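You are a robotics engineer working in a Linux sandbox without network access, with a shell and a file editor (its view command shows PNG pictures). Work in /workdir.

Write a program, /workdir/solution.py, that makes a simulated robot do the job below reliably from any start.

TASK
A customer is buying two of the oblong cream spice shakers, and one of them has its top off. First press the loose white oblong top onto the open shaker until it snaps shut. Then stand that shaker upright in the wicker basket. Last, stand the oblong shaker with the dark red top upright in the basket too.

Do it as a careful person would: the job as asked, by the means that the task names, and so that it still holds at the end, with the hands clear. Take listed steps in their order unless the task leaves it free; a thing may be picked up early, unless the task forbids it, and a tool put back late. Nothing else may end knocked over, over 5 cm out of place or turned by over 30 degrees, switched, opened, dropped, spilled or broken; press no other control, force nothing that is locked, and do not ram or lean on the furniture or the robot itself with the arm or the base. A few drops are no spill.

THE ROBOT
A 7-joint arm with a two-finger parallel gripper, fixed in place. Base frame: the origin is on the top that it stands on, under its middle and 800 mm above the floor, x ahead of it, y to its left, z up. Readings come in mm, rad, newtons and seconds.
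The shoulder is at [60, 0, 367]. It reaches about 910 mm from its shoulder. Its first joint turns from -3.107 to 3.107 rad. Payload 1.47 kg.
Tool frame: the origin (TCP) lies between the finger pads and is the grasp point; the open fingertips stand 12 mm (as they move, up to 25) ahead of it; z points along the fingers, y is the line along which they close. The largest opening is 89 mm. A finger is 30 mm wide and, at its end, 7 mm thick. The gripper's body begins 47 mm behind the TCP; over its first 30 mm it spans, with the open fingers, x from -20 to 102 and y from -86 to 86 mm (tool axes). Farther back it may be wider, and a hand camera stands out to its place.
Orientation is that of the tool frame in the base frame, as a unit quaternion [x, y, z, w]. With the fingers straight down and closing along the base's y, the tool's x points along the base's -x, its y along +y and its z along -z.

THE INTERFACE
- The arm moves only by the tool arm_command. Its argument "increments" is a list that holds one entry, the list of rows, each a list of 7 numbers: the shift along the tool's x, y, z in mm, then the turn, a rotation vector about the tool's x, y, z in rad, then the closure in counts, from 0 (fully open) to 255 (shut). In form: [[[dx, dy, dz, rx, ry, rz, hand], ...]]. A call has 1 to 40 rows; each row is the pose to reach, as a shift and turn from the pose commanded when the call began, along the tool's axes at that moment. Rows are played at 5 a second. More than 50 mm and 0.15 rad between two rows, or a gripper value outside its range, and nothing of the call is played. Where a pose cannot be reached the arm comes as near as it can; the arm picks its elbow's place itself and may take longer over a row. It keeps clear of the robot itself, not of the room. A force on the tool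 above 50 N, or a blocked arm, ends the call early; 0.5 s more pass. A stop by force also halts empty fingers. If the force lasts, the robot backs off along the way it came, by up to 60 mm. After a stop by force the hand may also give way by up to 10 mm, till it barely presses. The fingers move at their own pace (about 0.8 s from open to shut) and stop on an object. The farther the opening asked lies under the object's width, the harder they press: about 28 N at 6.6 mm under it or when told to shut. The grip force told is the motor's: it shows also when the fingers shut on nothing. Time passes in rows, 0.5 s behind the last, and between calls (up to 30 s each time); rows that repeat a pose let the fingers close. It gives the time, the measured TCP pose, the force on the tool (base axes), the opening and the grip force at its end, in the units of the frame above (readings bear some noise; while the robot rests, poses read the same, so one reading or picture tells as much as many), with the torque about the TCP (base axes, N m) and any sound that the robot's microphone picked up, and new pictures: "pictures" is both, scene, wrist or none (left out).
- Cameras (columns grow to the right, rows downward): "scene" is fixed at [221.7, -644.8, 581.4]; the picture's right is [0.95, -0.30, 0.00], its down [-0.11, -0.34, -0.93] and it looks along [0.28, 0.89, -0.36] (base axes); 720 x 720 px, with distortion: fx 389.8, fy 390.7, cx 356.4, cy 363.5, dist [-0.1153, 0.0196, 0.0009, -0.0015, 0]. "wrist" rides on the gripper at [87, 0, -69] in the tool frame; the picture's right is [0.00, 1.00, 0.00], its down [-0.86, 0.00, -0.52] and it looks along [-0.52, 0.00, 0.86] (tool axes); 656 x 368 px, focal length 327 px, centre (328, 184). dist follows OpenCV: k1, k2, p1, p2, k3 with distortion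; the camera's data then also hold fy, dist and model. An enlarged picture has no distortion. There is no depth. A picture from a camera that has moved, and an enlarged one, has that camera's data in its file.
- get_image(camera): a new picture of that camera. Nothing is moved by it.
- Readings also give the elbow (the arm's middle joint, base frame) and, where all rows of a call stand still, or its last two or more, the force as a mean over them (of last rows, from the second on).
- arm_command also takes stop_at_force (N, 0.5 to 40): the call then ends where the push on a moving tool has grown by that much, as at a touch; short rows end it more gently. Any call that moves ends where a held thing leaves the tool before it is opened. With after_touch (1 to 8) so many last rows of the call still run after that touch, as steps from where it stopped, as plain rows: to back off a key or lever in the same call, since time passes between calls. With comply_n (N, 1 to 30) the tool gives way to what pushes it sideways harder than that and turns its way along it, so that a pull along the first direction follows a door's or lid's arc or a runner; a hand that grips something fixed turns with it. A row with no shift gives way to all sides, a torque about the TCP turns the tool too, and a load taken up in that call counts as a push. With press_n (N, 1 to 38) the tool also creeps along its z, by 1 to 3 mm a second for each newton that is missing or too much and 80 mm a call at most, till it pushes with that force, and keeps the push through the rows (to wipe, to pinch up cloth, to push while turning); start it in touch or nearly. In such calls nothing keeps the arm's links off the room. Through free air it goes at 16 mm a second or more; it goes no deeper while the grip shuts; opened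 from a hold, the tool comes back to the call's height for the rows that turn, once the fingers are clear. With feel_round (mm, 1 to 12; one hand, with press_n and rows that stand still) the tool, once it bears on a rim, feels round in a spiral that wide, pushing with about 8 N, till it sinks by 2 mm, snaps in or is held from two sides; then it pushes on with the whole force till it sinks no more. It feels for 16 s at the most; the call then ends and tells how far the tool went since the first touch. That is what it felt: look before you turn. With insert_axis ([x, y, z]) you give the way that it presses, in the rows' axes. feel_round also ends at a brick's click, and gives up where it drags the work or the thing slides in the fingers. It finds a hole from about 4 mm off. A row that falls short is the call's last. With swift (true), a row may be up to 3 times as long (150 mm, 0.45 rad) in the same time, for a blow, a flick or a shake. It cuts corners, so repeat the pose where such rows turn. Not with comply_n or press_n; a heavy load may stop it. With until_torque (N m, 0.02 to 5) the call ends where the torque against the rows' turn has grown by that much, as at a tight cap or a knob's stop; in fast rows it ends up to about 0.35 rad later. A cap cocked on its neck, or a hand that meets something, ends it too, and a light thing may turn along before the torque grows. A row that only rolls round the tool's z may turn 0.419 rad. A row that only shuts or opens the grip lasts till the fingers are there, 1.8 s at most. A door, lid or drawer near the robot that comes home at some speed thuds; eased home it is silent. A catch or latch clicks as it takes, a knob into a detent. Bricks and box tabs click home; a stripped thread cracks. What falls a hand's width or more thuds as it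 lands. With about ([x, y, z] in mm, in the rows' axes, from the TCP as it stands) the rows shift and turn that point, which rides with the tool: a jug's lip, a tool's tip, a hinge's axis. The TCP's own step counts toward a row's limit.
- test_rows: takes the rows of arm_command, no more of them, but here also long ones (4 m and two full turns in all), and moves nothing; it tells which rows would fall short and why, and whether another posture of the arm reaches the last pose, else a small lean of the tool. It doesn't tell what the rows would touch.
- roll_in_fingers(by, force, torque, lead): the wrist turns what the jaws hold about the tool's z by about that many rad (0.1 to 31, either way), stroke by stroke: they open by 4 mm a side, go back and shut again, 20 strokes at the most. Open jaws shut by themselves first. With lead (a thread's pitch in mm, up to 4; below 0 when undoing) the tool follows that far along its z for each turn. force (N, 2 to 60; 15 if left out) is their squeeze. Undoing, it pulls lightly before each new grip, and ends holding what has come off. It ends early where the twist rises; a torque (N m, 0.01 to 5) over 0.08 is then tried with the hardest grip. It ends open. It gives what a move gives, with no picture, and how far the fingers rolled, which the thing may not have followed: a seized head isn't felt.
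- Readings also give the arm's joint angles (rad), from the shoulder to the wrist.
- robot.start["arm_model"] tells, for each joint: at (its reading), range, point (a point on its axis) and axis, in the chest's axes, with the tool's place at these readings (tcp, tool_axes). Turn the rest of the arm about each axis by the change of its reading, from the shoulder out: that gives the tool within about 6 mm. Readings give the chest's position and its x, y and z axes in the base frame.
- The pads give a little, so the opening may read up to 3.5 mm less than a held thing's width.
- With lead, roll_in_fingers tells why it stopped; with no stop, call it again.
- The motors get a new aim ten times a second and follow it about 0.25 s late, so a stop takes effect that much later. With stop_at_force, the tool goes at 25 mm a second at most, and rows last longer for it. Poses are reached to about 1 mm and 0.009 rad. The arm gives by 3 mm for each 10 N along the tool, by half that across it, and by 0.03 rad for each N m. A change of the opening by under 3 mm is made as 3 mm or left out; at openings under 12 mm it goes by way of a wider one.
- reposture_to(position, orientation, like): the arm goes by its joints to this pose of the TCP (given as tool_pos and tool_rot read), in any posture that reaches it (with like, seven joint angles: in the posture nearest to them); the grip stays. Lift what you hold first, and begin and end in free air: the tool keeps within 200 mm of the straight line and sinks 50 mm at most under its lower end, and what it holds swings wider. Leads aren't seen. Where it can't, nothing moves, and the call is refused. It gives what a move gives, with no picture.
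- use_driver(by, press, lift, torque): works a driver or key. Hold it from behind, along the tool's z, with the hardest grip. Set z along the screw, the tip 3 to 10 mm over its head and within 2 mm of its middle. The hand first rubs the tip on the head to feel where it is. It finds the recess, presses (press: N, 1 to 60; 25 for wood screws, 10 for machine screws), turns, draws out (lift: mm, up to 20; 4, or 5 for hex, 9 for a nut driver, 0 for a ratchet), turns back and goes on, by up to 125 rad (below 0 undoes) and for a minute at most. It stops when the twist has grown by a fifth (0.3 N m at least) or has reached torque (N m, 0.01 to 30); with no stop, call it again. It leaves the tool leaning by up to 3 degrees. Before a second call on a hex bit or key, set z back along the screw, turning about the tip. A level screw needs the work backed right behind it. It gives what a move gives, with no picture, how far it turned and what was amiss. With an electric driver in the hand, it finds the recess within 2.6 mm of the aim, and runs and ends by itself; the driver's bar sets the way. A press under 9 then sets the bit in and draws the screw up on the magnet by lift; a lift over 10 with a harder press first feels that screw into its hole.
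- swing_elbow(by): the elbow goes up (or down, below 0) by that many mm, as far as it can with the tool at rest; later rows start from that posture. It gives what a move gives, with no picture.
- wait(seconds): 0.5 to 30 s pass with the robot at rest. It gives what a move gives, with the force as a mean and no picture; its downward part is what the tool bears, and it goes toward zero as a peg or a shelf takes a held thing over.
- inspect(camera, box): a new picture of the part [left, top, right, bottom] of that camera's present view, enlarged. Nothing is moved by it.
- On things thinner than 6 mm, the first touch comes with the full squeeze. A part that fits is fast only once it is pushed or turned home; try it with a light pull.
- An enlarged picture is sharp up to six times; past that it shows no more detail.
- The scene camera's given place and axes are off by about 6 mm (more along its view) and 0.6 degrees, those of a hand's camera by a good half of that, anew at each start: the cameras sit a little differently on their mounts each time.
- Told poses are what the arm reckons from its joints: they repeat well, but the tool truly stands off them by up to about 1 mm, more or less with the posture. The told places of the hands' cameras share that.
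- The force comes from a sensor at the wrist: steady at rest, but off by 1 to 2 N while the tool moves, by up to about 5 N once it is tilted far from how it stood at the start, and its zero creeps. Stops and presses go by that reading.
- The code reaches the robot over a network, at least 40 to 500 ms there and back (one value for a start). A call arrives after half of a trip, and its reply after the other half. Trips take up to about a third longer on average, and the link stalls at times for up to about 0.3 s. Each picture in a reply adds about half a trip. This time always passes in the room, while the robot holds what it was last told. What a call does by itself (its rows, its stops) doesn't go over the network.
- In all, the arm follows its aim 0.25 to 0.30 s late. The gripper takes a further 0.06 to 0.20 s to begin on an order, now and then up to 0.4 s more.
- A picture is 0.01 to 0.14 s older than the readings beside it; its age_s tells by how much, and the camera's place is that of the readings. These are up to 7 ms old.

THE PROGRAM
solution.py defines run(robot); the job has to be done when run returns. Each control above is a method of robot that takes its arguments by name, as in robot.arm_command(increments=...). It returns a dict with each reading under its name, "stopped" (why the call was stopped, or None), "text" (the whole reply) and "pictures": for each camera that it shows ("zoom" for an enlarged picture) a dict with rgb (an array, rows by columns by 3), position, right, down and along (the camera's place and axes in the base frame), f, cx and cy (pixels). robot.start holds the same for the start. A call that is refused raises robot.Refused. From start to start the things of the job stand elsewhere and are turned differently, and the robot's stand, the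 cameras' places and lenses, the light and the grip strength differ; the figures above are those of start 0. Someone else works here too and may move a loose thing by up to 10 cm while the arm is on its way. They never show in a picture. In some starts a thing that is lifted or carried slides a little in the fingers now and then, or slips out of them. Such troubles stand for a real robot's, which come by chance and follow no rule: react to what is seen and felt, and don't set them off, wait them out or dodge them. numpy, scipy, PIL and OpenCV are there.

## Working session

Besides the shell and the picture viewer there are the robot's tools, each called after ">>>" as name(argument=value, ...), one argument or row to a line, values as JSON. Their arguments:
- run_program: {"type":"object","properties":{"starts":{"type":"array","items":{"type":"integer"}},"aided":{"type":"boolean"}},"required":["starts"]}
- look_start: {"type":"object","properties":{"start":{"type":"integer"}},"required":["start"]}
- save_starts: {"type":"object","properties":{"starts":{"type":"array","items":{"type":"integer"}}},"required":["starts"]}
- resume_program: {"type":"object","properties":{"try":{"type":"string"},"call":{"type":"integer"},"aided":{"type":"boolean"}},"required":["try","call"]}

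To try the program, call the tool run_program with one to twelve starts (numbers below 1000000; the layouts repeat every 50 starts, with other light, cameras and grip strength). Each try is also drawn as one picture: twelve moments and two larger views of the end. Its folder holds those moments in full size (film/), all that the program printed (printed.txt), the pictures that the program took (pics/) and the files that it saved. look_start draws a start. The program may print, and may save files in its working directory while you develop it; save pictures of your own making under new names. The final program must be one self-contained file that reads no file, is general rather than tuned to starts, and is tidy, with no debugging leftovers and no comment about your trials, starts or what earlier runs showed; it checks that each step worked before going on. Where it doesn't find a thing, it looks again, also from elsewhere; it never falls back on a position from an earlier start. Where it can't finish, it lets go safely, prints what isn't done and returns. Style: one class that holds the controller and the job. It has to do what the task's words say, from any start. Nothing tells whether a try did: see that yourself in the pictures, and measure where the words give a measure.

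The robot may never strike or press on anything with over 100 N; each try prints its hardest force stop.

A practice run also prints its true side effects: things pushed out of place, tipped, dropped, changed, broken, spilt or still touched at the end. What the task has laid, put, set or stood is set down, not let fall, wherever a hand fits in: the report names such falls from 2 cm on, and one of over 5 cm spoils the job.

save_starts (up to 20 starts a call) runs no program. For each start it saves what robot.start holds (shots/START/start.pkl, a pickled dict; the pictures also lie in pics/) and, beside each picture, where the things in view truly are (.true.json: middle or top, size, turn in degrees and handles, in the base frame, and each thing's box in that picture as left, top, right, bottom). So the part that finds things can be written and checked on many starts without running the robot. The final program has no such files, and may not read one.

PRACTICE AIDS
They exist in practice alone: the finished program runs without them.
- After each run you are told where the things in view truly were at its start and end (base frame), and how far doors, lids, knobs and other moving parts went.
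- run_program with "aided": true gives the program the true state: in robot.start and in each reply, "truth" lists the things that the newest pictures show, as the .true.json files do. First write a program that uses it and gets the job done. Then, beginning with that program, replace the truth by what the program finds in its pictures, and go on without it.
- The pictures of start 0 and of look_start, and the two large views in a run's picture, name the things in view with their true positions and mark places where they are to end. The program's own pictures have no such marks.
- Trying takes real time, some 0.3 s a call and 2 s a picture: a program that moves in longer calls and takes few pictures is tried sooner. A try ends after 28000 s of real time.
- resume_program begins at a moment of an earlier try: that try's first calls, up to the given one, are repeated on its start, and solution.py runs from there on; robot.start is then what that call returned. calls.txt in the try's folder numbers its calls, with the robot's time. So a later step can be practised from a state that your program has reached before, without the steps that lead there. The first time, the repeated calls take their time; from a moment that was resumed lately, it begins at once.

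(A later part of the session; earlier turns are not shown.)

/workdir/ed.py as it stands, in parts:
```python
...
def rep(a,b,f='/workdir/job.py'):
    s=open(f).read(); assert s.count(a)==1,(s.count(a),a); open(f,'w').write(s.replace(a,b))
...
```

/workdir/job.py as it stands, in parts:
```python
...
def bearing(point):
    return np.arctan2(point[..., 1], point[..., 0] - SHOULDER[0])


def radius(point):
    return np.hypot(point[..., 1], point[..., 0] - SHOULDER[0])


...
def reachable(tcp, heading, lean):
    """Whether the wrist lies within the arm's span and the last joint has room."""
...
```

```bash
cd /workdir && sed -n 420,740p job.py
```

```text
        if not self.in_basket(kind):
            self.pick(kind)
            self.put_down(self.site_in_basket())
            self.locate('basket')
            self.locate(kind)
            if not self.in_basket(kind):
                raise RuntimeError(f'the {SHAPES[kind].name} does not stand in the basket')

    def in_basket(self, kind):
        basket = self.things['basket']
        along, across, _ = (self.things[kind] - basket)[:3] @ spin(basket[3])
        return np.hypot(along / 100, across / 80) < 1

    def site_in_basket(self):
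        """Carry the held shaker over a free half of the basket, and see that the basket is still there."""
        site = self.free_half()
        self.travel(site.pose + 95 * RISE)
        if fit('basket', [self.look()], self.things['basket'], (2,))[1] < 0.47:
            self.move(drawn_in(site.pose + 240 * RISE + np.r_[spin(site.pose[3]) @ [70, 0, 0], 0, 0]), step=25)
            rating, self.things['basket'] = self.search('basket', [self.look()])[0]
            if rating < 0.2:
                raise RuntimeError('the basket is not where it was')
            site = self.free_half()
            self.travel(site.pose + 95 * RISE)
        return site

    def free_half(self):
        """The site for the held shaker: crosswise in the basket's half that lies farther from the other shaker."""
        grasp, basket = self.held, self.things['basket']
        halves = [basket[:3] + side * spin(basket[3])[:, 0] + BASKET_FLOOR * UP for side in (-42, 42)]
        other = self.things.get('red' if grasp.kind == 'white' else 'white', SHOULDER)
        place = max(halves, key=lambda half: np.linalg.norm(half[:2] - other[:2]))
        heading = bearing(place) + wrap(basket[3] + np.pi / 2 - grasp.yaw - bearing(place), np.pi)
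        pose = np.r_[place - tool_axes(heading, grasp.lean) @ grasp.offset, heading, grasp.lean]
        return Record(place=place, pose=pose, enclosed=True)

    # ------------------------------------------------------------ handling

    def pick(self, kind):
        """Grip a thing, after a last look at it from just in front of the grasp."""
        for _ in range(3):
            grasp, planned = self.choose_grasp(kind), self.things[kind]
            along = np.r_[tool_axes(*grasp.pose[3:])[:, 2], 0, 0]
            self.travel(drawn_in(grasp.pose - 75 * along))
            change = self.confirm(kind, self.look()) - planned
            if np.linalg.norm(change[:2]) < 4 and abs(change[3]) < 0.1:
                break
        else:
            raise RuntimeError(f'the {SHAPES[kind].name} does not stay in place')
        goal = grasp.pose + [change[0], change[1], 0, change[3], 0]
        self.grip(grasp.opening)
        self.settle(goal - 30 * along, 1.0)
        if kind == 'top' and planned[2] == 0:
            blocked = self.move(goal - 6 * along, step=5, touch=6) or not self.feel_table()
        else:
            blocked = self.move(goal, step=5, touch=6)
        if not blocked:
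            self.settle(goal, 0.7)
            self.grip(grasp.width - 12)
        if blocked or not -5 < self.width - grasp.width < 7:
            self.grip(grasp.opening)
            self.move(self.pose - 50 * along, step=15, exact=False)
            raise RuntimeError(f'missed the {SHAPES[kind].name}')
        grasp.offset = (self.things[kind][:3] - self.tcp) @ self.tool
        self.held = grasp
        return grasp

    def feel_table(self):
        """Touch the table with the fingertips and count heights from there. Returns whether it was the table."""
        expected = fingertip(self.width) * np.cos(self.pose[4]) + 15 * np.sin(self.pose[4])
        touched = self.move(self.pose + (expected - 8 - self.pose[2]) * RISE, step=2, touch=3)
        error = self.pose[2] - expected
        if not touched or error > 7:
            return False
        self.table_height += error
        self.move(self.pose + 4 * RISE, exact=False)
        return True

    def put_down(self, site):
        """Carry the held thing to the site, lower it until it bears, and let go."""
        if not site.enclosed:
            self.travel(site.pose + 14 * RISE)
        above = self.pose
        blocked = site.enclosed and self.move(site.pose + 14 * RISE, step=5, touch=4)
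        if blocked or not self.move(site.pose - 10 * RISE, step=2, touch=3):
            self.move(above, step=15)
            cv2.circle(self.free, tuple(map(int, self.cells(site.place)[::-1])), int(30 / CELL), 0, -1)
            raise RuntimeError('found no floor to set the load on')
        self.things[self.held.kind] = np.r_[site.place, self.pose[3] + self.held.yaw]
        self.release()

    def release(self):
        opening, self.held = min(self.held.width + 15, FULL_OPENING), None
        self.grip(opening)
        self.move(self.pose - np.r_[22 * self.tool[:, 2], 0, 0], step=8, exact=False)
        self.move(drawn_in(self.pose + 55 * RISE), step=25, exact=False)
        self.grip(FULL_OPENING)

    def let_go(self):
        """Set down whatever is held and take the open hand up, clear of everything."""
        if self.held:
            self.put_down(self.choose_site(self.held))
        if self.pose[2] < 200:
            self.move(drawn_in(self.pose + (210 - self.pose[2]) * RISE), step=25, exact=False)
        self.grip(FULL_OPENING)

    # ------------------------------------------------------------ planning

    def obstacles(self, *without):
        """Heights on the table, a little widened, with the job's things where they now stand."""
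        heights = self.heights.copy()
        for kind, pose in self.things.items():
            if kind not in without:
                layer = np.zeros_like(heights)
                self.paint(layer, kind, pose, 1, pose[2] + max(SHAPES[kind].layers)[0] + 3 * (kind == 'basket'))
                heights = np.maximum(heights, layer)
        return cv2.dilate(heights, disc(6))

    def clearance(self, heights, places, points):
        """For each place, how far the points, shifted there, stay above whatever stands on the table."""
        points = points[points[:, 2] + places[:, 2].min() < heights.max() + 40]
        shifted = places[:, None] + points
        below = heights[self.cells(shifted)]
        return np.where(below > 0, shifted[..., 2] - below, 40).min(1, initial=40)

    def square_lean(self, kind):
        """The lean of the grasp that is wanted: upright, except to turn the top over."""
        return TURN_LEAN if kind == 'top' and self.upturned else 0

    def grasp_pose(self, kind, place, heading, lean, width, depth=0):
        """Where the TCP goes: the open shaker's rim lies depth down the pads; tops are taken by their skirts."""
        axes = tool_axes(heading, lean)
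        if kind == 'open':
            return place + 59 * UP - depth * axes[:, 2] - 0.6 * max(depth - 4, 0) * axes[:, 0]
        if kind == 'top' and lean >= self.square_lean(kind) > 0:
            place = place - 23 * spin(heading)[:, 0]
        lowest = 1.5 if kind == 'top' else 47
        return place + (lowest + fingertip(width) * np.cos(lean) + 15 * np.sin(lean)) * UP

    def choose_grasp(self, kind):
        """The most upright grasp within reach that keeps the hand off the thing's neighbours."""
        if kind not in self.things:
            raise RuntimeError(f'the {SHAPES[kind].name} is not in sight')
        pose = self.things[kind]
        heights = self.obstacles(kind, 'open' if pose[2] >= SEAT else None)
        _, length, width = SHAPES[kind].layers[0]
        sides = [(0, 2 * width), (np.pi / 2, 2 * length)] if kind in ('open', 'top') else [(0, 2 * width)]
        skews = {'open': (0, 0.15, -0.15, 0.3, -0.3), 'top': (0, 0.15, -0.15)}.get(kind, (0,))
        options = []
        for side, size, flip, skew in ((*s, f, k) for s in sides for f in (0, np.pi) for k in skews):
            heading, opening = wrap(pose[3] + side + flip + skew), min(size + 24, FULL_OPENING)
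            hand = hand_points(opening)
            for lean in np.radians(np.arange(0, 58, 2.5)):
                for depth in (3, 7, 11, 15) if kind == 'open' else (0,):
                    tcp = self.grasp_pose(kind, pose[:3], heading, lean, size, depth)
                    if not reachable(tcp, heading, lean):
                        continue
                    axes = tool_axes(heading, lean)
                    room = self.clearance(heights, tcp - np.outer([0, 30, 60], axes[:, 2]), hand @ axes.T).min()
                    square = side == 0 and skew == 0 and 0 <= lean - self.square_lean(kind) < 0.1 and room > 0
                    cost = (lean + 0.13 * side + 3 * abs(skew) + depth / 25 + 0.05 * abs(wrap(heading - bearing(tcp)))
                            + 0.06 * max(12 - room, 0) - 2 * (square and kind == 'top'))
                    options.append(Record(kind=kind, pose=np.r_[tcp, heading, lean], lean=lean, width=size, room=room,
                                          opening=opening, offset=(pose[:3] - tcp) @ axes, yaw=side, square=square,
                                          cost=cost))
        if not options:
            raise RuntimeError(f'the {SHAPES[kind].name} is out of reach')
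        return min(options, key=lambda option: option.cost)

    def room_to_grip(self, kind, places, yaw, heights):
        """The clearance of a square grip across the thing's width, with some reach to spare."""
        best, lean = np.full(len(places), -100.0), self.square_lean(kind)
        for heading in (yaw, yaw + np.pi):
            tcps = self.grasp_pose('top' if kind == 'top' else 'white', places, heading, lean, 47)
            usable = (reachable(tcps * [1.01, 1.01, 1], heading, lean) & ((radius(tcps) < 704) | (lean > 0))
                      & (np.cos(heading - bearing(tcps)) > -0.05))
            room = self.clearance(heights, tcps, hand_points(77) @ tool_axes(heading, lean).T)
            best = np.maximum(best, np.where(usable, room, -100))
        return best

    def cost_of_top(self):
        """How hard it is, as things stand, to get a square hold on the top."""
        grasp = self.choose_grasp('top')
        return grasp.cost + (0 if grasp.square else min((site.cost for site in self.sites(grasp)), default=9))

    def choose_site(self, grasp):
        """The best place for a thing; the open shaker is also to stay out of the top's way."""
        sites = self.sites(grasp)
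        if not sites:
            raise RuntimeError('no free place on the table')
        if grasp.kind == 'open' and 'top' in self.things:
            stood = self.things['open']
            for site in sites:
                self.things['open'] = np.r_[site.place, site.pose[3] + grasp.yaw]
                site.cost += self.cost_of_top()
            self.things['open'] = stood
        return min(sites, key=lambda site: site.cost)

    def sites(self, grasp):
        """Some free places on the table where the hand can set a thing down and then take it from above."""
        kind, heights = grasp.kind, self.obstacles(grasp.kind)
        free = (self.free > 0) & (heights == 0)
        elbow_room = distance_transform_edt(free) * CELL
        places = np.argwhere(((elbow_room > 24) & (self.inland > 48))[::4, ::4]) * 4 * CELL + self.origin
        places = np.c_[places, np.zeros(len(places))][(radius(places) > 270) & (radius(places) < 820)]
        cells = self.cells(places)
        base_cost = (np.linalg.norm(places[:, :2] - grasp.pose[:2], axis=1) / 300
                     + cv2.dilate(self.litter, disc(28))[cells]
                     + np.maximum(70 - self.inland[cells], 0) / 60 + np.maximum(45 - elbow_room[cells], 0) / 50)
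        hand = hand_points(min(grasp.width + 17, FULL_OPENING))
        headings = np.arange(24) * np.pi / 12
        costs = np.full((len(headings), len(places)), np.inf)
        for cost, heading in zip(costs, headings):
            axes, yaw = tool_axes(heading, grasp.lean), heading + grasp.yaw
            tcps = places - axes @ grasp.offset
            usable = (reachable(tcps, heading, grasp.lean) & (radius(tcps - 200 * axes[:, 2]) > 230)
                      & free[self.cells(places[:, None] + footprint(kind, 2) @ spin(yaw).T)].all(1))
            if usable.any():
                room = np.minimum(self.clearance(heights, tcps[usable], hand @ axes.T),
                                  self.room_to_grip(kind, places[usable], yaw, heights))
                cost[usable] = (base_cost[usable] + 0.25 * np.maximum(10 - room, 0)
                                + 0.15 * abs(wrap(heading - grasp.pose[3])))
        sites = []
        while len(sites) < 8 and np.isfinite(costs).any():
            turn, index = np.unravel_index(costs.argmin(), costs.shape)
            place, heading = places[index], headings[turn]
            pose = np.r_[place - tool_axes(heading, grasp.lean) @ grasp.offset, heading, grasp.lean]
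            lift = self.level(grasp.pose, pose, grasp, heights) - pose[2]
            sites.append(Record(place=place, pose=pose, cost=costs[turn, index] + lift / 120, enclosed=False))
            costs[:, np.linalg.norm(places - place, axis=1) < 40] = np.inf
        return sites

    def level(self, start, goal, load, heights):
        """The lowest height of the TCP at which the hand and its load pass from start to goal."""
        points = hand_points(load.width if load else FULL_OPENING)
        lowest = 150
        if load:
            bottom = np.vstack([footprint(load.kind, 6), footprint(load.kind, -10)]) @ spin(load.yaw).T
            points = np.vstack([points, load.offset + bottom @ tool_axes(0, load.lean)])
            lowest = 14 - (tool_axes(0, load.lean) @ load.offset)[2]
        for pose in path(start, goal, 12):
            placed = points @ tool_axes(*pose[3:]).T + [pose[0], pose[1], 0]
            below = heights[self.cells(placed)]
            lowest = np.max(below + (14 if load else 35) - placed[:, 2], where=below > 0, initial=lowest)
        return min(lowest, SURVEY_HEIGHT)

    # ------------------------------------------------------------ seeing

    def look(self, mask_load=True):
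        """A picture from the resting hand, with the fingers and the load blanked out."""
        picture = self.command([[0] * 6 + [self.closure]] * 2, pictures='wrist')['pictures']['wrist']
        view = Record(picture=picture, tcp=self.tcp, tool=self.tool, cues=cues(picture['rgb']))
        self.place_camera(view)
        half, tip = self.width / 2, fingertip(self.width)
        finger = np.array([(x, half + y, z) for x in (-16, 16)
                           for y, z in ((-0.7, tip + 1), (9, tip + 1), (-0.7, -45), (32, -45))])
        solids = [finger, finger * [1, -1, 1]]
        if self.held and mask_load:
            ring = footprint(self.held.kind, 4) @ spin(self.held.yaw).T
            solids.append(self.held.offset + np.vstack([ring, ring + 70 * UP]) @ tool_axes(0, self.held.lean))
        hidden = np.zeros(picture['rgb'].shape[:2], np.uint8)
        for solid in solids:
            outline = cv2.convexHull(project(view, self.tcp + solid @ self.tool.T).astype(np.int32))
            cv2.fillConvexPoly(hidden, outline, 1)
        if not self.mount.known:
            hidden = cv2.dilate(hidden, np.ones((31, 31), np.uint8))
        for cue in view.cues.values():
            cue[hidden > 0] = np.nan
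        return view

    def place_camera(self, view):
        """Give a view the camera's place, corrected for how the camera sits on its mount."""
        picture = view.picture
        turn = Rotation.from_rotvec(view.tool @ self.mount.turn).as_matrix()
        view.eye = np.array(picture['position']) + view.tool @ self.mount.shift - self.table_height * UP
        view.axes = np.array([picture['right'], picture['down'], picture['along']]) @ turn.T
        view.f = picture['f'] * self.mount.zoom
        view.centre = np.array([picture['cx'], picture['cy']]) - 0.5

    def calibrate(self, views):
        """Find the camera's shift from the finger pads, and its turn from how the views of the table match."""
        def mismatch(change):
            self.mount.turn, self.mount.zoom = change[:3] * 0.005, 1 + change[3] * 0.005
            for view in views:
                self.place_camera(view)
            agreement, pairs = self.agreement(views, 0, coarse=2)
            return -agreement.sum() / max(pairs.sum(), 1) + 0.0005 * change @ change

        grey = np.mean([np.log(view.picture['rgb'].astype(np.float32) + 6).mean(2) for view in views], 0)
        change = np.zeros(4)
        self.match_pads(views, grey, 1.0, 14)
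        for size in (1.0, 0.3):
            change = minimize(mismatch, change, method='Nelder-Mead', options={
                'initial_simplex': change + size * np.eye(5, 4, -1), 'xatol': 0.05, 'fatol': 1e-3}).x
            mismatch(change)
            self.match_pads(views, grey, 0.4, 7)
        self.match_pads(views, grey, 0.1, 6)
        self.mount.known = True

    def match_pads(self, views, grey, step, count):
        """Shift the camera, on a grid, to where the open pads' tips and back edges lie on the edges seen."""
        camera = Record(eye=np.mean([(view.eye - view.tcp) @ view.tool for view in views], 0), f=views[0].f,
                        axes=np.mean([view.axes @ view.tool for view in views], 0), centre=views[0].centre)
        edge = [((x, y, 11), (0, 0, 1)) for y in (-44.45, 44.45) for x in np.linspace(-11, 11, 14)]
        edge += [((-14.2, y, z), (-1, 0, 0)) for y in (-44.45, 44.45) for z in np.linspace(-11, 8, 14)]
        points, outward = np.array(edge).transpose(1, 0, 2)
        grid = np.arange(-count, count + 1) * step
        shifts = np.stack(np.meshgrid(grid, grid, grid), -1).reshape(-1, 3)
        gap, grey = max(2 * step, 0.8), blur(grey, max(1.2 * step, 0.8))
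        outside, inside = (sample(grey, project(camera, points + s * outward - shifts[:, None])) for s in (gap, -gap))
        self.mount.shift = self.mount.shift + shifts[np.nan_to_num(np.tanh((outside - inside) / 0.8)).mean(1).argmax()]
        for view in views:
            self.place_camera(view)

    def survey(self):
        """Look the table over from above, farther and farther to the sides until all things are well in view."""
        self.grip(FULL_OPENING)
        if self.heights is None:
            self.unwind(0.0)
        views, waiting = [], sorted(self.columns)
        while waiting:
```

```bash
cd /workdir && sed -n 740,1030p job.py; cat mk.py; cat lg.sh; cat sm.py
```

```text
        while waiting:
            for angle in waiting:
                for reach in sorted((320, 530, 730), reverse=bool(radius(self.pose) > 520)):
                    self.travel(np.r_[(SHOULDER + reach * spin(angle)[:, 0])[:2], SURVEY_HEIGHT, angle, LOOK_DOWN])
                    views.append(self.look())
            eyes = np.array([view.eye[:2] for view in views])
            self.origin = eyes.min(0) - 400
            self.size = ((eyes.max(0) + 400 - self.origin) / CELL).astype(int)
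            self.heights = None
            self.calibrate(views)
            complete = self.find_things(views)
            low, high = min(self.columns), max(self.columns)
            beyond = [(bearing(p) + 100 / radius(p) < low, bearing(p) - 100 / radius(p) > high)
                      for p in self.things.values()]
            right, left = np.any(beyond + [(False, False)], 0)
            if not (complete or right or left) and not (self.things and high - low > 1.3):
                right = left = True
            waiting = [a for a, wanted in ((low - SURVEY_STEP, right), (high + SURVEY_STEP, left))
                       if wanted and abs(a) < 2.2]
            self.columns += waiting
        self.map_table(views)

    def find_things(self, views):
        """Search the views for the things that the job still needs. Returns whether all were found."""
        self.things, self.runners_up = {}, {}

        def find(kind):
            rated = [(rating, pose) for rating, pose in self.search(kind, views) if all(
                other == 'basket' or np.linalg.norm((pose - taken)[:2]) > 35 for other, taken in self.things.items())]
            self.runners_up[kind] = [pose for rating, pose in rated if rating > 0.6 * SHAPES[kind].sure]
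            if rated and rated[0][0] > SHAPES[kind].sure:
                self.things[kind] = self.runners_up[kind].pop(0)
            return kind in self.things

        found = [find('basket'), find('red')]
        if self.snapped:
            return all(found + [find('white')])
        parts = [find('open'), find('top')]
        return all(found + [all(parts) or not any(parts) and find('white')])

    def search(self, kind, views):
        """The likeliest poses of a thing with their ratings, best first.

        At the thing's own height it shows in every view, so there the least of its cue keeps its shape.
        """
        shape = SHAPES[kind]
        _, length, width = shape.layers[0]
        least = np.mean([np.fmin.reduce([self.flatten(view, shape.cue, z) for view in views]) for z in shape.levels], 0)
        soft = 2.0 if kind == 'basket' else 0.9
        slope = np.nan_to_num(np.dstack(np.gradient(blur(least, soft))))
        slope = (slope / np.sqrt((slope ** 2).sum(2, keepdims=True) + (0.055 / soft) ** 2)).astype(np.float32)
        rings = [(length, width, -1)] + ([(*shape.hollow, 1)] if shape.hollow else [])
        half, yaws, scores = int(1.2 * length / CELL), np.arange(18) * np.pi / 18, []
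        for yaw in yaws:
            kernel = np.zeros((2 * half + 1, 2 * half + 1, 2), np.float32)
            for a, b, sign in rings:
                points, normals = (part @ spin(yaw)[:2].T for part in oblong(a, b, shape.power, 96))
                np.add.at(kernel, tuple(np.round(points / CELL).astype(int).T + half), sign * normals / 96 / len(rings))
            scores.append(sum(cv2.filter2D(slope[..., k], -1, kernel[..., k]) for k in (0, 1)))
        best, turns, rated = np.max(scores, 0), np.argmax(scores, 0), []
        for _ in range(5):
            cell = np.unravel_index(best.argmax(), best.shape)
            pose = np.r_[self.origin + CELL * np.array(cell), 0, yaws[turns[cell]]]
            pose[2] = self.ground(pose) if kind != 'basket' else 0
            pose, quality = fit(kind, views, pose, (6, 4, 2.5))
            rated.append((best[cell] * quality, pose))
            cv2.circle(best, (int(cell[1]), int(cell[0])), int(0.7 * length / CELL), 0, -1)
        return sorted(rated, key=lambda pair: -pair[0])

    def ground(self, pose):
        """The height of what a thing stands on at this place."""
        basket = self.things.get('basket')
        return BASKET_FLOOR if basket is not None and np.linalg.norm((pose - basket)[:2]) < 90 else 0.0

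    def locate(self, kind):
        """Measure a thing from above; if it isn't there, try the next likeliest places."""
        places = ([self.things.pop(kind)] if kind in self.things else []) + self.runners_up.pop(kind, [])[:2]
        for pose in places:
            self.things[kind] = pose
            distance = 400 if kind == 'basket' else 265
            for lean in LOOK_DOWN + np.arange(5) * (0.13 if radius(pose) > 600 else -0.13):
                axes = tool_axes(bearing(pose), lean)
                eye = pose[:3] + distance * (UP - np.tan(lean - LOOK_DOWN) * spin(bearing(pose))[:, 0])
                tcp = eye - axes @ CAMERA
                if reachable(tcp, bearing(pose), lean) and radius(tcp - 247 * axes[:, 2]) > 310:
                    break
            self.travel(drawn_in(np.r_[tcp, bearing(pose), lean]))
            if self.measure(kind, self.look(), (12, 8, 4, 2)) > (0.5 if kind == 'basket' else 0.65):
                return
            del self.things[kind]
        raise RuntimeError(f'the {SHAPES[kind].name} is not in sight')

    def confirm(self, kind, view):
        if self.measure(kind, view) < 0.55:
            raise RuntimeError(f'the {SHAPES[kind].name} is not where it was')
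        return self.things[kind]

    def measure(self, kind, view, reaches=(8, 4, 2)):
        """Renew a thing's pose from a view. Returns how well it fits."""
        self.things[kind], quality = fit(kind, [view], self.things[kind], reaches)
        if kind == 'top':
            self.upturned = shows_sieve(view, self.things[kind])
        return quality

    # ------------------------------------------------------------ the map of the table

    def cells(self, points):
        index = np.clip(np.round((points[..., :2] - self.origin) / CELL).astype(int), 0, self.size - 1)
        return index[..., 0], index[..., 1]

    def paint(self, image, kind, pose, margin, value):
        rows, columns = self.cells(pose[:3] + footprint(kind, margin) @ spin(pose[3]).T)
        cv2.fillPoly(image, [np.c_[columns, rows].astype(np.int32)], float(value))

    def flatten(self, view, cue, height, coarse=1):
        """A view's cue, laid onto the map at a height; NaN where it isn't seen."""
        lens = np.array([[view.f, 0, view.centre[0]], [0, view.f, view.centre[1]], [0, 0, 1]])
        plane = np.c_[[0, CELL * coarse, 0], [CELL * coarse, 0, 0], np.r_[self.origin, height] - view.eye]
        return cv2.warpPerspective(view.cues[cue], lens @ view.axes @ plane, tuple(map(int, self.size[::-1] // coarse)),
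                                   flags=cv2.INTER_LINEAR | cv2.WARP_INVERSE_MAP, borderValue=np.nan)

    def agreement(self, views, height, coarse=1):
        """For each cell, the products of the views' grain summed over all pairs of views, and their number."""
        total = squares = count = 0
        for view in views:
            grain = self.flatten(view, 'grain', height, coarse)
            seen = np.isfinite(grain)
            grain[~seen] = 0
            total, squares, count = total + grain, squares + grain ** 2, count + seen.astype(np.float32)
        return total ** 2 - squares, count * (count - 1)

    def sweep(self, views):
        """For each cell, the height at which the views' grain agrees best, and how well; 0 if that is by chance."""
        levels = np.r_[0:100:6, 104:290:10].astype(np.float32)
        scores = np.array([blur(agreement, 3.3) / (blur(pairs, 3.3) + 2)
                           for agreement, pairs in (self.agreement(views, level) for level in levels)])
        scores[0] += 0.06
        heights, best = levels[scores.argmax(0)], scores.max(0)
        raised = (best > 0.3) & (heights > 6)
        points = np.c_[self.origin + CELL * np.argwhere(raised), heights[raised]]
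        votes = np.zeros(len(points))
        for view in views:
            pixels = project(view, points)
            in_view = ((pixels > 0) & (pixels < view.picture['rgb'].shape[1::-1])).all(1)
            stretch = (view.eye[2] - levels[:, None]) / (view.eye[2] - points[:, 2])
            rays = self.cells(view.eye + (points - view.eye) * stretch[..., None])
            rival = scores[(np.arange(len(levels))[:, None], *rays)].max(0)
            votes += in_view * np.sign(best[raised] + 0.08 - rival)
        best[raised] *= votes > 0
        return heights, best

    def map_table(self, views):
        """Map where the table is bare and how high the other things on it are."""
        heights, score = self.sweep(views)
        bare = cv2.morphologyEx(np.uint8((score > 0.3) & (heights <= 6)), cv2.MORPH_OPEN, disc(4))
        solid = cv2.morphologyEx(np.uint8((score > 0.3) & (heights > 6)), cv2.MORPH_OPEN, disc(2))
        for kind, pose in self.things.items():
            self.paint(solid, kind, pose, 16, 0)
            self.paint(bare, kind, pose, 16, kind != 'basket')
        _, labels, stats, _ = cv2.connectedComponentsWithStats(solid)
        solid &= stats[labels, cv2.CC_STAT_AREA] > 160 / CELL ** 2
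        bare = cv2.morphologyEx(bare, cv2.MORPH_CLOSE, disc(22)) & ~solid
        _, labels, stats, _ = cv2.connectedComponentsWithStats(bare)
        self.free = bare & (stats[labels, cv2.CC_STAT_AREA] > 5000 / CELL ** 2)
        table = np.zeros_like(bare)
        if self.free.any():
            cv2.fillConvexPoly(table, cv2.convexHull(cv2.findNonZero(self.free)), 1)
        self.inland = distance_transform_edt(table) * CELL

        # Plain surfaces show no grain: they take the height of the nearest edges.
        heights = cv2.medianBlur(heights, 5) * solid
        gap, nearest = distance_transform_edt(1 - (bare | solid), return_indices=True)
        guess = np.maximum(heights[tuple(nearest)] * (gap * CELL < 70), cv2.dilate(heights, disc(16)))
        self.heights = np.where(bare | solid, heights, guess)

        # Flat things such as coins have sharp edges in all directions, the wood only along its grain.
        corners = []
        for view in views:
            dx, dy = np.gradient(self.flatten(view, 'dark', 0))
            xx, xy, yy = (blur(product, 3) for product in (dx * dx, dx * dy, dy * dy))
            corners.append((xx + yy) / 2 - np.hypot((xx - yy) / 2, xy))
        self.litter = np.clip(np.nan_to_num(np.fmin.reduce(corners)) / 0.0002 - 0.5, 0, 1)
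        for kind, pose in self.things.items():
            self.paint(self.heights, kind, pose, 12, 0)
            self.paint(self.litter, kind, pose, 24, 0)

    # ------------------------------------------------------------ moving

    def read(self, reply):
        self.tcp = np.array(reply['tool_pos'], float) - self.table_height * UP
        self.tool = Rotation.from_quat(reply['tool_rot']).as_matrix()
        heading = np.arctan2(self.tool[0, 1], -self.tool[1, 1])
        self.pose = np.r_[self.tcp, heading, np.arctan2(self.tool[:, 2] @ spin(heading)[:, 0], -self.tool[2, 2])]
        self.width, self.joints = reply['gripper_width'], reply['joint angles']
        heard = [line for line in reply['text'].splitlines() if line.startswith('heard')]
        self.snapped = self.snapped or any('snap' in line for line in heard)
        if self.held and (self.width < self.held.width - 7 or 'left the tool' in (reply['stopped'] or '')):
            lost, self.held = self.held, None
            raise RuntimeError(f'the {SHAPES[lost.kind].name} slipped out of the fingers')
        return reply

    def command(self, rows, **options):
        return self.read(self.robot.arm_command(increments=[rows], **options))

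    def grip(self, opening):
        closure = float(255 * (1 - opening / FULL_OPENING))
        if abs(closure - self.closure) > 1:
            self.closure = closure
            self.command([[0] * 6 + [closure]] * 3)

    def move(self, goal, step=40, touch=None, exact=True):
        """Go to a pose. With touch, stop at a push of that many newtons, and return whether there was one."""
        askew = Rotation.from_matrix(self.tool.T @ tool_axes(*self.pose[3:]))
        if askew.magnitude() > 0.025:
            self.glide(turn=askew.as_rotvec())
        poses = path(self.pose, goal, step)
        for first in range(0, len(poses), 40):
            rows = []
            for pose in poses[first:first + 40]:
                turn = Rotation.from_matrix(self.tool.T @ tool_axes(*pose[3:])).as_rotvec()
                rows.append([*map(float, np.r_[(pose[:3] - self.tcp) @ self.tool, turn]), self.closure])
            stopped = self.command(rows, **({'stop_at_force': touch} if touch else {}))['stopped']
            if stopped and touch:
                return True
            if stopped and "robot's body" in stopped:
                break
            if stopped:
                raise RuntimeError(f'the arm was stopped: {stopped}')
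        if exact and not self.is_at(goal):
            raise RuntimeError('the arm fell short of its goal')
        return False

    def glide(self, way=0 * UP, turn=0 * UP, step=25, touch=None):
        """Shift the tool in a straight line (base axes) and turn it by a rotation vector (its own axes)."""
        count = int(max(np.linalg.norm(way) / step, np.linalg.norm(turn) / 0.14)) + 1
        whole = np.r_[way @ self.tool, turn]
        self.command([[*map(float, whole * (row + 1) / count), self.closure] for row in range(count)],
                     **({'stop_at_force': touch} if touch else {}))

    def is_at(self, goal):
        return np.linalg.norm(self.tcp - goal[:3]) < 7 and abs(wrap(self.pose[3] - goal[3])) < 0.08

    def settle(self, goal, tolerance=0.3):
        """Go to a pose and correct what is left of the error."""
        for _ in range(5):
            if np.linalg.norm(self.tcp - goal[:3]) < tolerance and abs(wrap(self.pose[3] - goal[3])) < 0.01:
                break
            self.move(goal, step=15)

    def travel(self, goal):
        """Go up as far as need be, across, and down to a pose."""
        goal, step = np.array(goal, float), 25 if self.held else 40
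        if not self.held and abs(self.joints[2]) > 1.2 and abs(wrap(self.joints[0] - bearing(self.tcp))) > 1.0:
            self.unwind(bearing(self.tcp))
        for retry in (True, False):
            level = max(self.pose[2], goal[2])
            way = np.linalg.norm(goal[:2] - self.pose[:2]) + 100 * abs(wrap(goal[3] - self.pose[3]))
            if self.heights is not None and way > 12:
                level = max(level, self.level(self.pose, goal, self.held, self.obstacles(self.held and self.held.kind)))
            if level > self.pose[2] + 3:
                self.move(drawn_in(self.pose + (level - self.pose[2]) * RISE), step, exact=False)
            above = drawn_in(goal + (level - goal[2]) * RISE)
            self.move(above, step, exact=not retry)
            if self.is_at(above):
                break
            self.unwind(bearing(self.tcp))
        if np.linalg.norm(self.tcp - goal[:3]) > 3:
            self.move(goal, step)

    def unwind(self, angle):
        """Rise, and go by the joints to a plain posture that faces this way, with the elbow up."""
        self.glide(drawn_in(self.pose + (410 - self.pose[2]) * RISE)[:3] - self.tcp, step=40)
        place = np.r_[(SHOULDER + 380 * spin(angle)[:, 0])[:2], 400]
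        lean = self.held.lean if self.held else LOOK_DOWN
        turn = Rotation.from_matrix(tool_axes(angle, lean)).as_quat()
        try:
            self.read(self.robot.reposture_to(position=place.tolist(), orientation=turn.tolist(),
                                              like=[float(angle), -0.6, 0, 2.6, 0, 0.6, 0]))
        except self.robot.Refused:
            self.move(np.r_[place, angle, lean], exact=False)


def run(robot):
    ShakerJob(robot).run()
import sys
s=open('/workdir/job.py').read()
if sys.argv[1]=='dev':
    s+='\n_EXTRA = %r\n'%sys.argv[2:]+open('/workdir/wrap_dev.py').read()
open('/workdir/solution.py','w').write(s)
compile(s,'s','exec')
#!/bin/bash
# lg.sh run [from] [to] : condensed log
cut -c1-${W:-200} runs/$1/log.txt | grep -v "376.0 " | awk -v a=${2:-0} -v b=${3:-99999} '$1>=a && $1<=b' | grep -v "${X:-truth}"
import sys,re,glob
for d in sorted(glob.glob('runs/%s_*'%sys.argv[1])):
    L=open(d+'/log.txt').read().splitlines(); o=[]; ctx=''
    for i,l in enumerate(L):
        t=l.split(None,2)[2] if len(l.split(None,2))>2 else l
        if t.startswith('table_height'): o.append('th'+t.split()[1])
        if t.startswith('= aim_top'): seat=float(t.split()[4]); ctx='seat'; o.append('aim(q%s,%s)'%tuple(re.findall(r'q=0?([\d.]+)',' '.join(L[i-2:i]))))
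        if t.startswith('press_top'): ctx='press'
        if t.startswith(('stand_in','let_go','bring_near')): ctx=''
        if 'stop_at_force' in t and ctx:
            z=float(re.search(r'tcp \[[^,]*,[^,]*, ([^\]]*)',t).group(1))-float(o[[k for k,x in enumerate(o) if x.startswith('th')][-1]][2:]); o.append('%s%+.1f'%(ctx[0],z-(seat if ctx=='seat' else 91.3)))
        if 'heard' in t: o.append(t[t.index('heard')+7:][:14]+''.join(re.findall(r"press_n': (\d+)",t)))
        if t.startswith('!!') and not L[i-1].split(None,2)[2].startswith('!!'): o.append('!%s:%s'%(l.split()[0],t[t.find("(")+2:][:30]))
        if t.startswith('bring_near'): o.append('>'+t.split()[1])
        if t.startswith('unwind') and int(l.split()[0])>0: o.append('UNW')
        if 'stopped in' in t and 'as much as was asked' not in t: o.append('STOP'+l.split()[0])
    qs=[(float(m.group(2)),m.group(1),l.split()[0]) for l in L for m in [re.search(r'fit (\w+) .*q=([\d.]+)',l)] if m]
    print(d[5:],' '.join(o[:int(sys.argv[2]) if len(sys.argv)>2 else 30]),'| lowq',sorted(qs)[:3])
```

```bash
cd /workdir && cat ed.py wrap_dev.py && python3 - <<'E'
from ed import *
rep("""            usable = (reachable(tcps * [1.01, 1.01, 1], heading, lean) & ((radius(tcps) < 704) | (lean > 0))
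                      & (np.cos(heading - bearing(tcps)) > -0.05))
""","""            usable = reachable(tcps * [1.01, 1.01, 1], heading, lean) & (np.cos(heading - bearing(tcps)) > -0.05)
""")
E
python3 mk.py dev; ls runs | tail -8
```

```text
import re
def rep(a,b,f='/workdir/job.py'):
    s=open(f).read(); assert s.count(a)==1,(s.count(a),a); open(f,'w').write(s.replace(a,b))
def meth(name,new,f='/workdir/job.py'):
    """replace a whole method (or function) by new text"""
    s=open(f).read()
    m=re.search(r'^( *)def '+name+r'\(.*?(?=^\1def |^ *# -----|^def |^class |\Z)',s,re.S|re.M); assert m,name
    tail=re.search(r'\n*\Z',m.group(0)).group(0)
    open(f,'w').write(s[:m.start()]+(new.strip('\n')+tail if new else '')+s[m.end():])


# ================= dev wrapper
import time as _time, pickle as _pickle, traceback as _tb
_LOG = open('log.txt', 'w')
_N = {'calls': 0, 'depth': 0, 't': 0.0, 'truth': {}, 'last': None}
_NAMES = {'paprika-labeled shaker': 'SH', 'paprika-labeled shaker top': 'TOP', 'pepper-labeled shaker top': 'RED', 'wicker basket': 'BK'}
def _fmt(v):
    if isinstance(v, np.ndarray) and v.size < 12 or isinstance(v, list) and len(v) < 8 and all(np.isscalar(x) for x in v):
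        return '[' + ' '.join(f'{x:.2f}' if abs(x) < 7 else f'{x:.1f}' for x in np.ravel(v)) + ']'
    if isinstance(v, Record):
        return '{' + ', '.join(f'{k}={_fmt(x)}' for k, x in vars(v).items() if k not in ('picture', 'cues', 'tool', 'axes', 'centre', 'eye', 'f', 'tcp')) + '}'
    if isinstance(v, (float, np.floating)): return f'{v:.2f}'
    if isinstance(v, tuple): return '(' + ', '.join(map(_fmt, v)) + ')'
    if isinstance(v, (str, int, bool, np.bool_)) or v is None: return str(v)
    return '<%s>' % type(v).__name__
def _log(*a):
    print(f"{_N['calls']:4d} {_N['t']:6.1f} " + '  ' * _N['depth'] + ' '.join(map(str, a)), file=_LOG); _LOG.flush()
def _truth(reply):
    out = []
    for t in reply.get('truth') or []:
        if isinstance(t, dict) and t.get('name') in _NAMES and 'centre' in t:
            out.append(f"{_NAMES[t['name']]}={t['centre']} {t.get('yaw')}deg" + (f" tilt{t['tilt']}" if t.get('tilt') else ''))
    return '; '.join(out)
class _Robot:
    def __init__(self, robot): self._r = robot; self.start = robot.start; self.Refused = robot.Refused
    def __getattr__(self, name):
        def call(**kw):
            try:
                r = getattr(self._r, name)(**kw)
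            except self.Refused as e:
                _N['calls'] += 1
                _log('REFUSED', name, e); raise
            _N['calls'] += 1; _N['t'] = r.get('time', _N['t']); _N['last'] = r
            heard = [l for l in r['text'].splitlines() if l.startswith('heard')]
            opts = {k: v for k, v in kw.items() if k not in ('increments', 'position', 'orientation', 'like', 'pictures')}
            if r['stopped'] or heard or opts or name != 'arm_command' or np.abs(r['ft_force']).max() > 8:
                _log('*', name if name != 'arm_command' else '', opts or '', 'tcp', r['tool_pos'], 'F', r['ft_force'], 'w', r['gripper_width'], (r['stopped'] or '')[:90], *heard)
            if r.get('pictures') and r.get('truth'): _log('  truth', _truth(r))
            return r
        return call
def _wrap(cls, name):
    f = getattr(cls, name)
    def g(self, *a, **k):
        _log(name, *map(_fmt, a)); _N['depth'] += 1; t0 = _time.process_time()
        try:
            r = f(self, *a, **k)
        except Exception as e:
            _N['depth'] -= 1; _log('!!', name, repr(e)); raise
        _N['depth'] -= 1
        if r is not None: _log(' =', name, _fmt(r), f'cpu {_time.process_time() - t0:.1f}' if _time.process_time() - t0 > 1 else '')
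        if name in ('travel', 'unwind') and abs(self.joints[2]) > 0.8: _log(' q', _fmt(np.array(self.joints)))
        if name == 'feel_table': _log(' table_height %.2f' % self.table_height)
        if name == 'survey':
            _log(' things', {k: _fmt(v) for k, v in self.things.items()}, _fmt(self.mount))
            _pickle.dump({k: v for k, v in vars(self).items() if k != 'robot'}, open('state%d.pkl' % _N['calls'], 'wb'))
        return r
    setattr(cls, name, g)
for _n in ('turn_top_over roll_to survey close_shaker shaker_may_stay bring_near take_top seat_top aim_top press_top stand_in_basket site_in_basket pick put_down '
           'let_go choose_site locate unwind travel feel_table').split() + _EXTRA:
    if hasattr(ShakerJob, _n): _wrap(ShakerJob, _n)
_look = ShakerJob.look
def _l(self, *a, **k):
    v = _look(self, *a, **k)
    _pickle.dump(dict(pic=v.picture, p=v.tcp, R=v.tool, w=self.width, held=self.held, mount=self.mount, th=self.table_height, truth=_N['last'].get('truth'), q=self.joints), open('v%03d.pkl' % _N['calls'], 'wb'))
    return v
ShakerJob.look = _l
_fit = fit
def fit(kind, views, pose, *a, **k):
    r = _fit(kind, views, pose, *a, **k)
    if len(views) < 3: _log('fit', kind, _fmt(np.array(pose)), '->', _fmt(r[0]), f'{np.degrees(r[0][3]):.1f}deg q={r[1]:.2f}')
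    return r
def run(robot):
    try:
        ShakerJob(_Robot(robot)).run()
    except Exception:
        _log(_tb.format_exc()); print(_tb.format_exc()[-600:])
    print('calls', _N['calls'], 'time', _N['t'])
021_start73
021_start75
021_start81
021_start84
021_start87
021_start88
021_start89
022_start87
```

>>> resume_program(
  try="runs/021_start87",
  call=107,
  aided=true,
)

```text
start 87: the program ran to its end; ended at 773 s after 298 calls; force stops 0; side effects: none; picture: runs/023_start87/film.png
truly, at the start (base frame, mm): paprika-labeled shaker middle [686.0, 0.0, 30.0], turned -172.0 degrees; wicker basket middle [476.0, -28.0, 41.0], turned 168.0 degrees; pepper-labeled shaker middle [270.0, 20.0, 30.0], turned -90.0 degrees; pepper-labeled shaker flap middle [270.0, -4.0, 65.0], turned to -0.0 degrees (shut 0.0, open 120.0); pepper-labeled shaker top middle [270.0, 20.0, 59.0], turned -90.0 degrees
truly, at the end (base frame, mm): paprika-labeled shaker middle [686.0, 0.0, 30.0], turned -172.0 degrees; wicker basket middle [476.0, -28.0, 41.0], turned 168.0 degrees; pepper-labeled shaker middle [270.0, 20.0, 30.0], turned -90.0 degrees; spray bottle middle [320.0, 350.0, 135.0], turned -80.0 degrees; price card middle [195.0, 435.0, 0.0], turned 0.0 degrees; paper bag middle [250.0, 570.0, 98.0]; ink pad middle [190.0, 310.0, 7.0], turned -90.0 degrees; tea towel middle [-14.0, 292.0, 1.0], its own corners [[-144.0, 118.0, 2.0], [100.0, 116.0, 1.0], [108.0, 457.0, 3.0], [-135.0, 460.0, 2.0]], 100% lying open; trinket tray middle [-20.0, 560.0, 15.0], turned -90.0 degrees; marker pen middle [442.0, 390.0, 9.0], turned 8.0 degrees; marker cap middle [449.0, 339.0, 10.0], turned 8.0 degrees; sponge middle [360.0, 180.0, 16.0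]; rubber stamp middle [460.0, 270.0, 39.0], turned 0.0 degrees; pepper-labeled shaker top middle [270.0, 20.0, 59.0], turned -90.0 degrees
truly, parts that move: pepper-labeled shaker flap turns from 0 (shut) to 120 (open) degrees: -0 at the start, -0 to -0 on the way, -0 at the end; kitchen scale tare button slides from 0 (shut) to 2 (open) mm: -0 at the start, -0 to -0 on the way, -0 at the end; paprika-labeled shaker flap turns from 0 (shut) to 120 (open) degrees: 0 at the start, 0 to 0 on the way, 0 at the end; salt-labeled shaker flap turns from 0 (shut) to 120 (open) degrees: -0 at the start, -0 to -0 on the way, -0 at the end; dial turns from 0 (shut) to 355 (open) degrees: 0 at the start, 0 to 0 on the way, 0 at the end; scale power switch slides from 0 (shut) to 8 (open) mm: 0 at the start, 0 to 0 on the way, 0 at the end; cash box key turns from 0 (shut) to 90 (open) degrees: 0 at the start, 0 to 0 on the way, 0 at the end; cash box lid turns from 0 (shut) to 105 (open) degrees: -0 at the start, -0 to -0 on the way, -0 at the end
Trouble: the white top slipped out of the fingers
Trouble: the white top is not in sight
Trouble: the white top is not in sight
Trouble: the white top is not in sight
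Trouble: the white top is not in sight
Trouble: the white top is not in sight
Trouble: the white top is not in sight
Trouble: the white top is not in sight
Not done: press the white top onto the open shaker; stand the white-topped shaker in the basket; stand the red-topped shaker in the basket
calls 298 time 772.6
```

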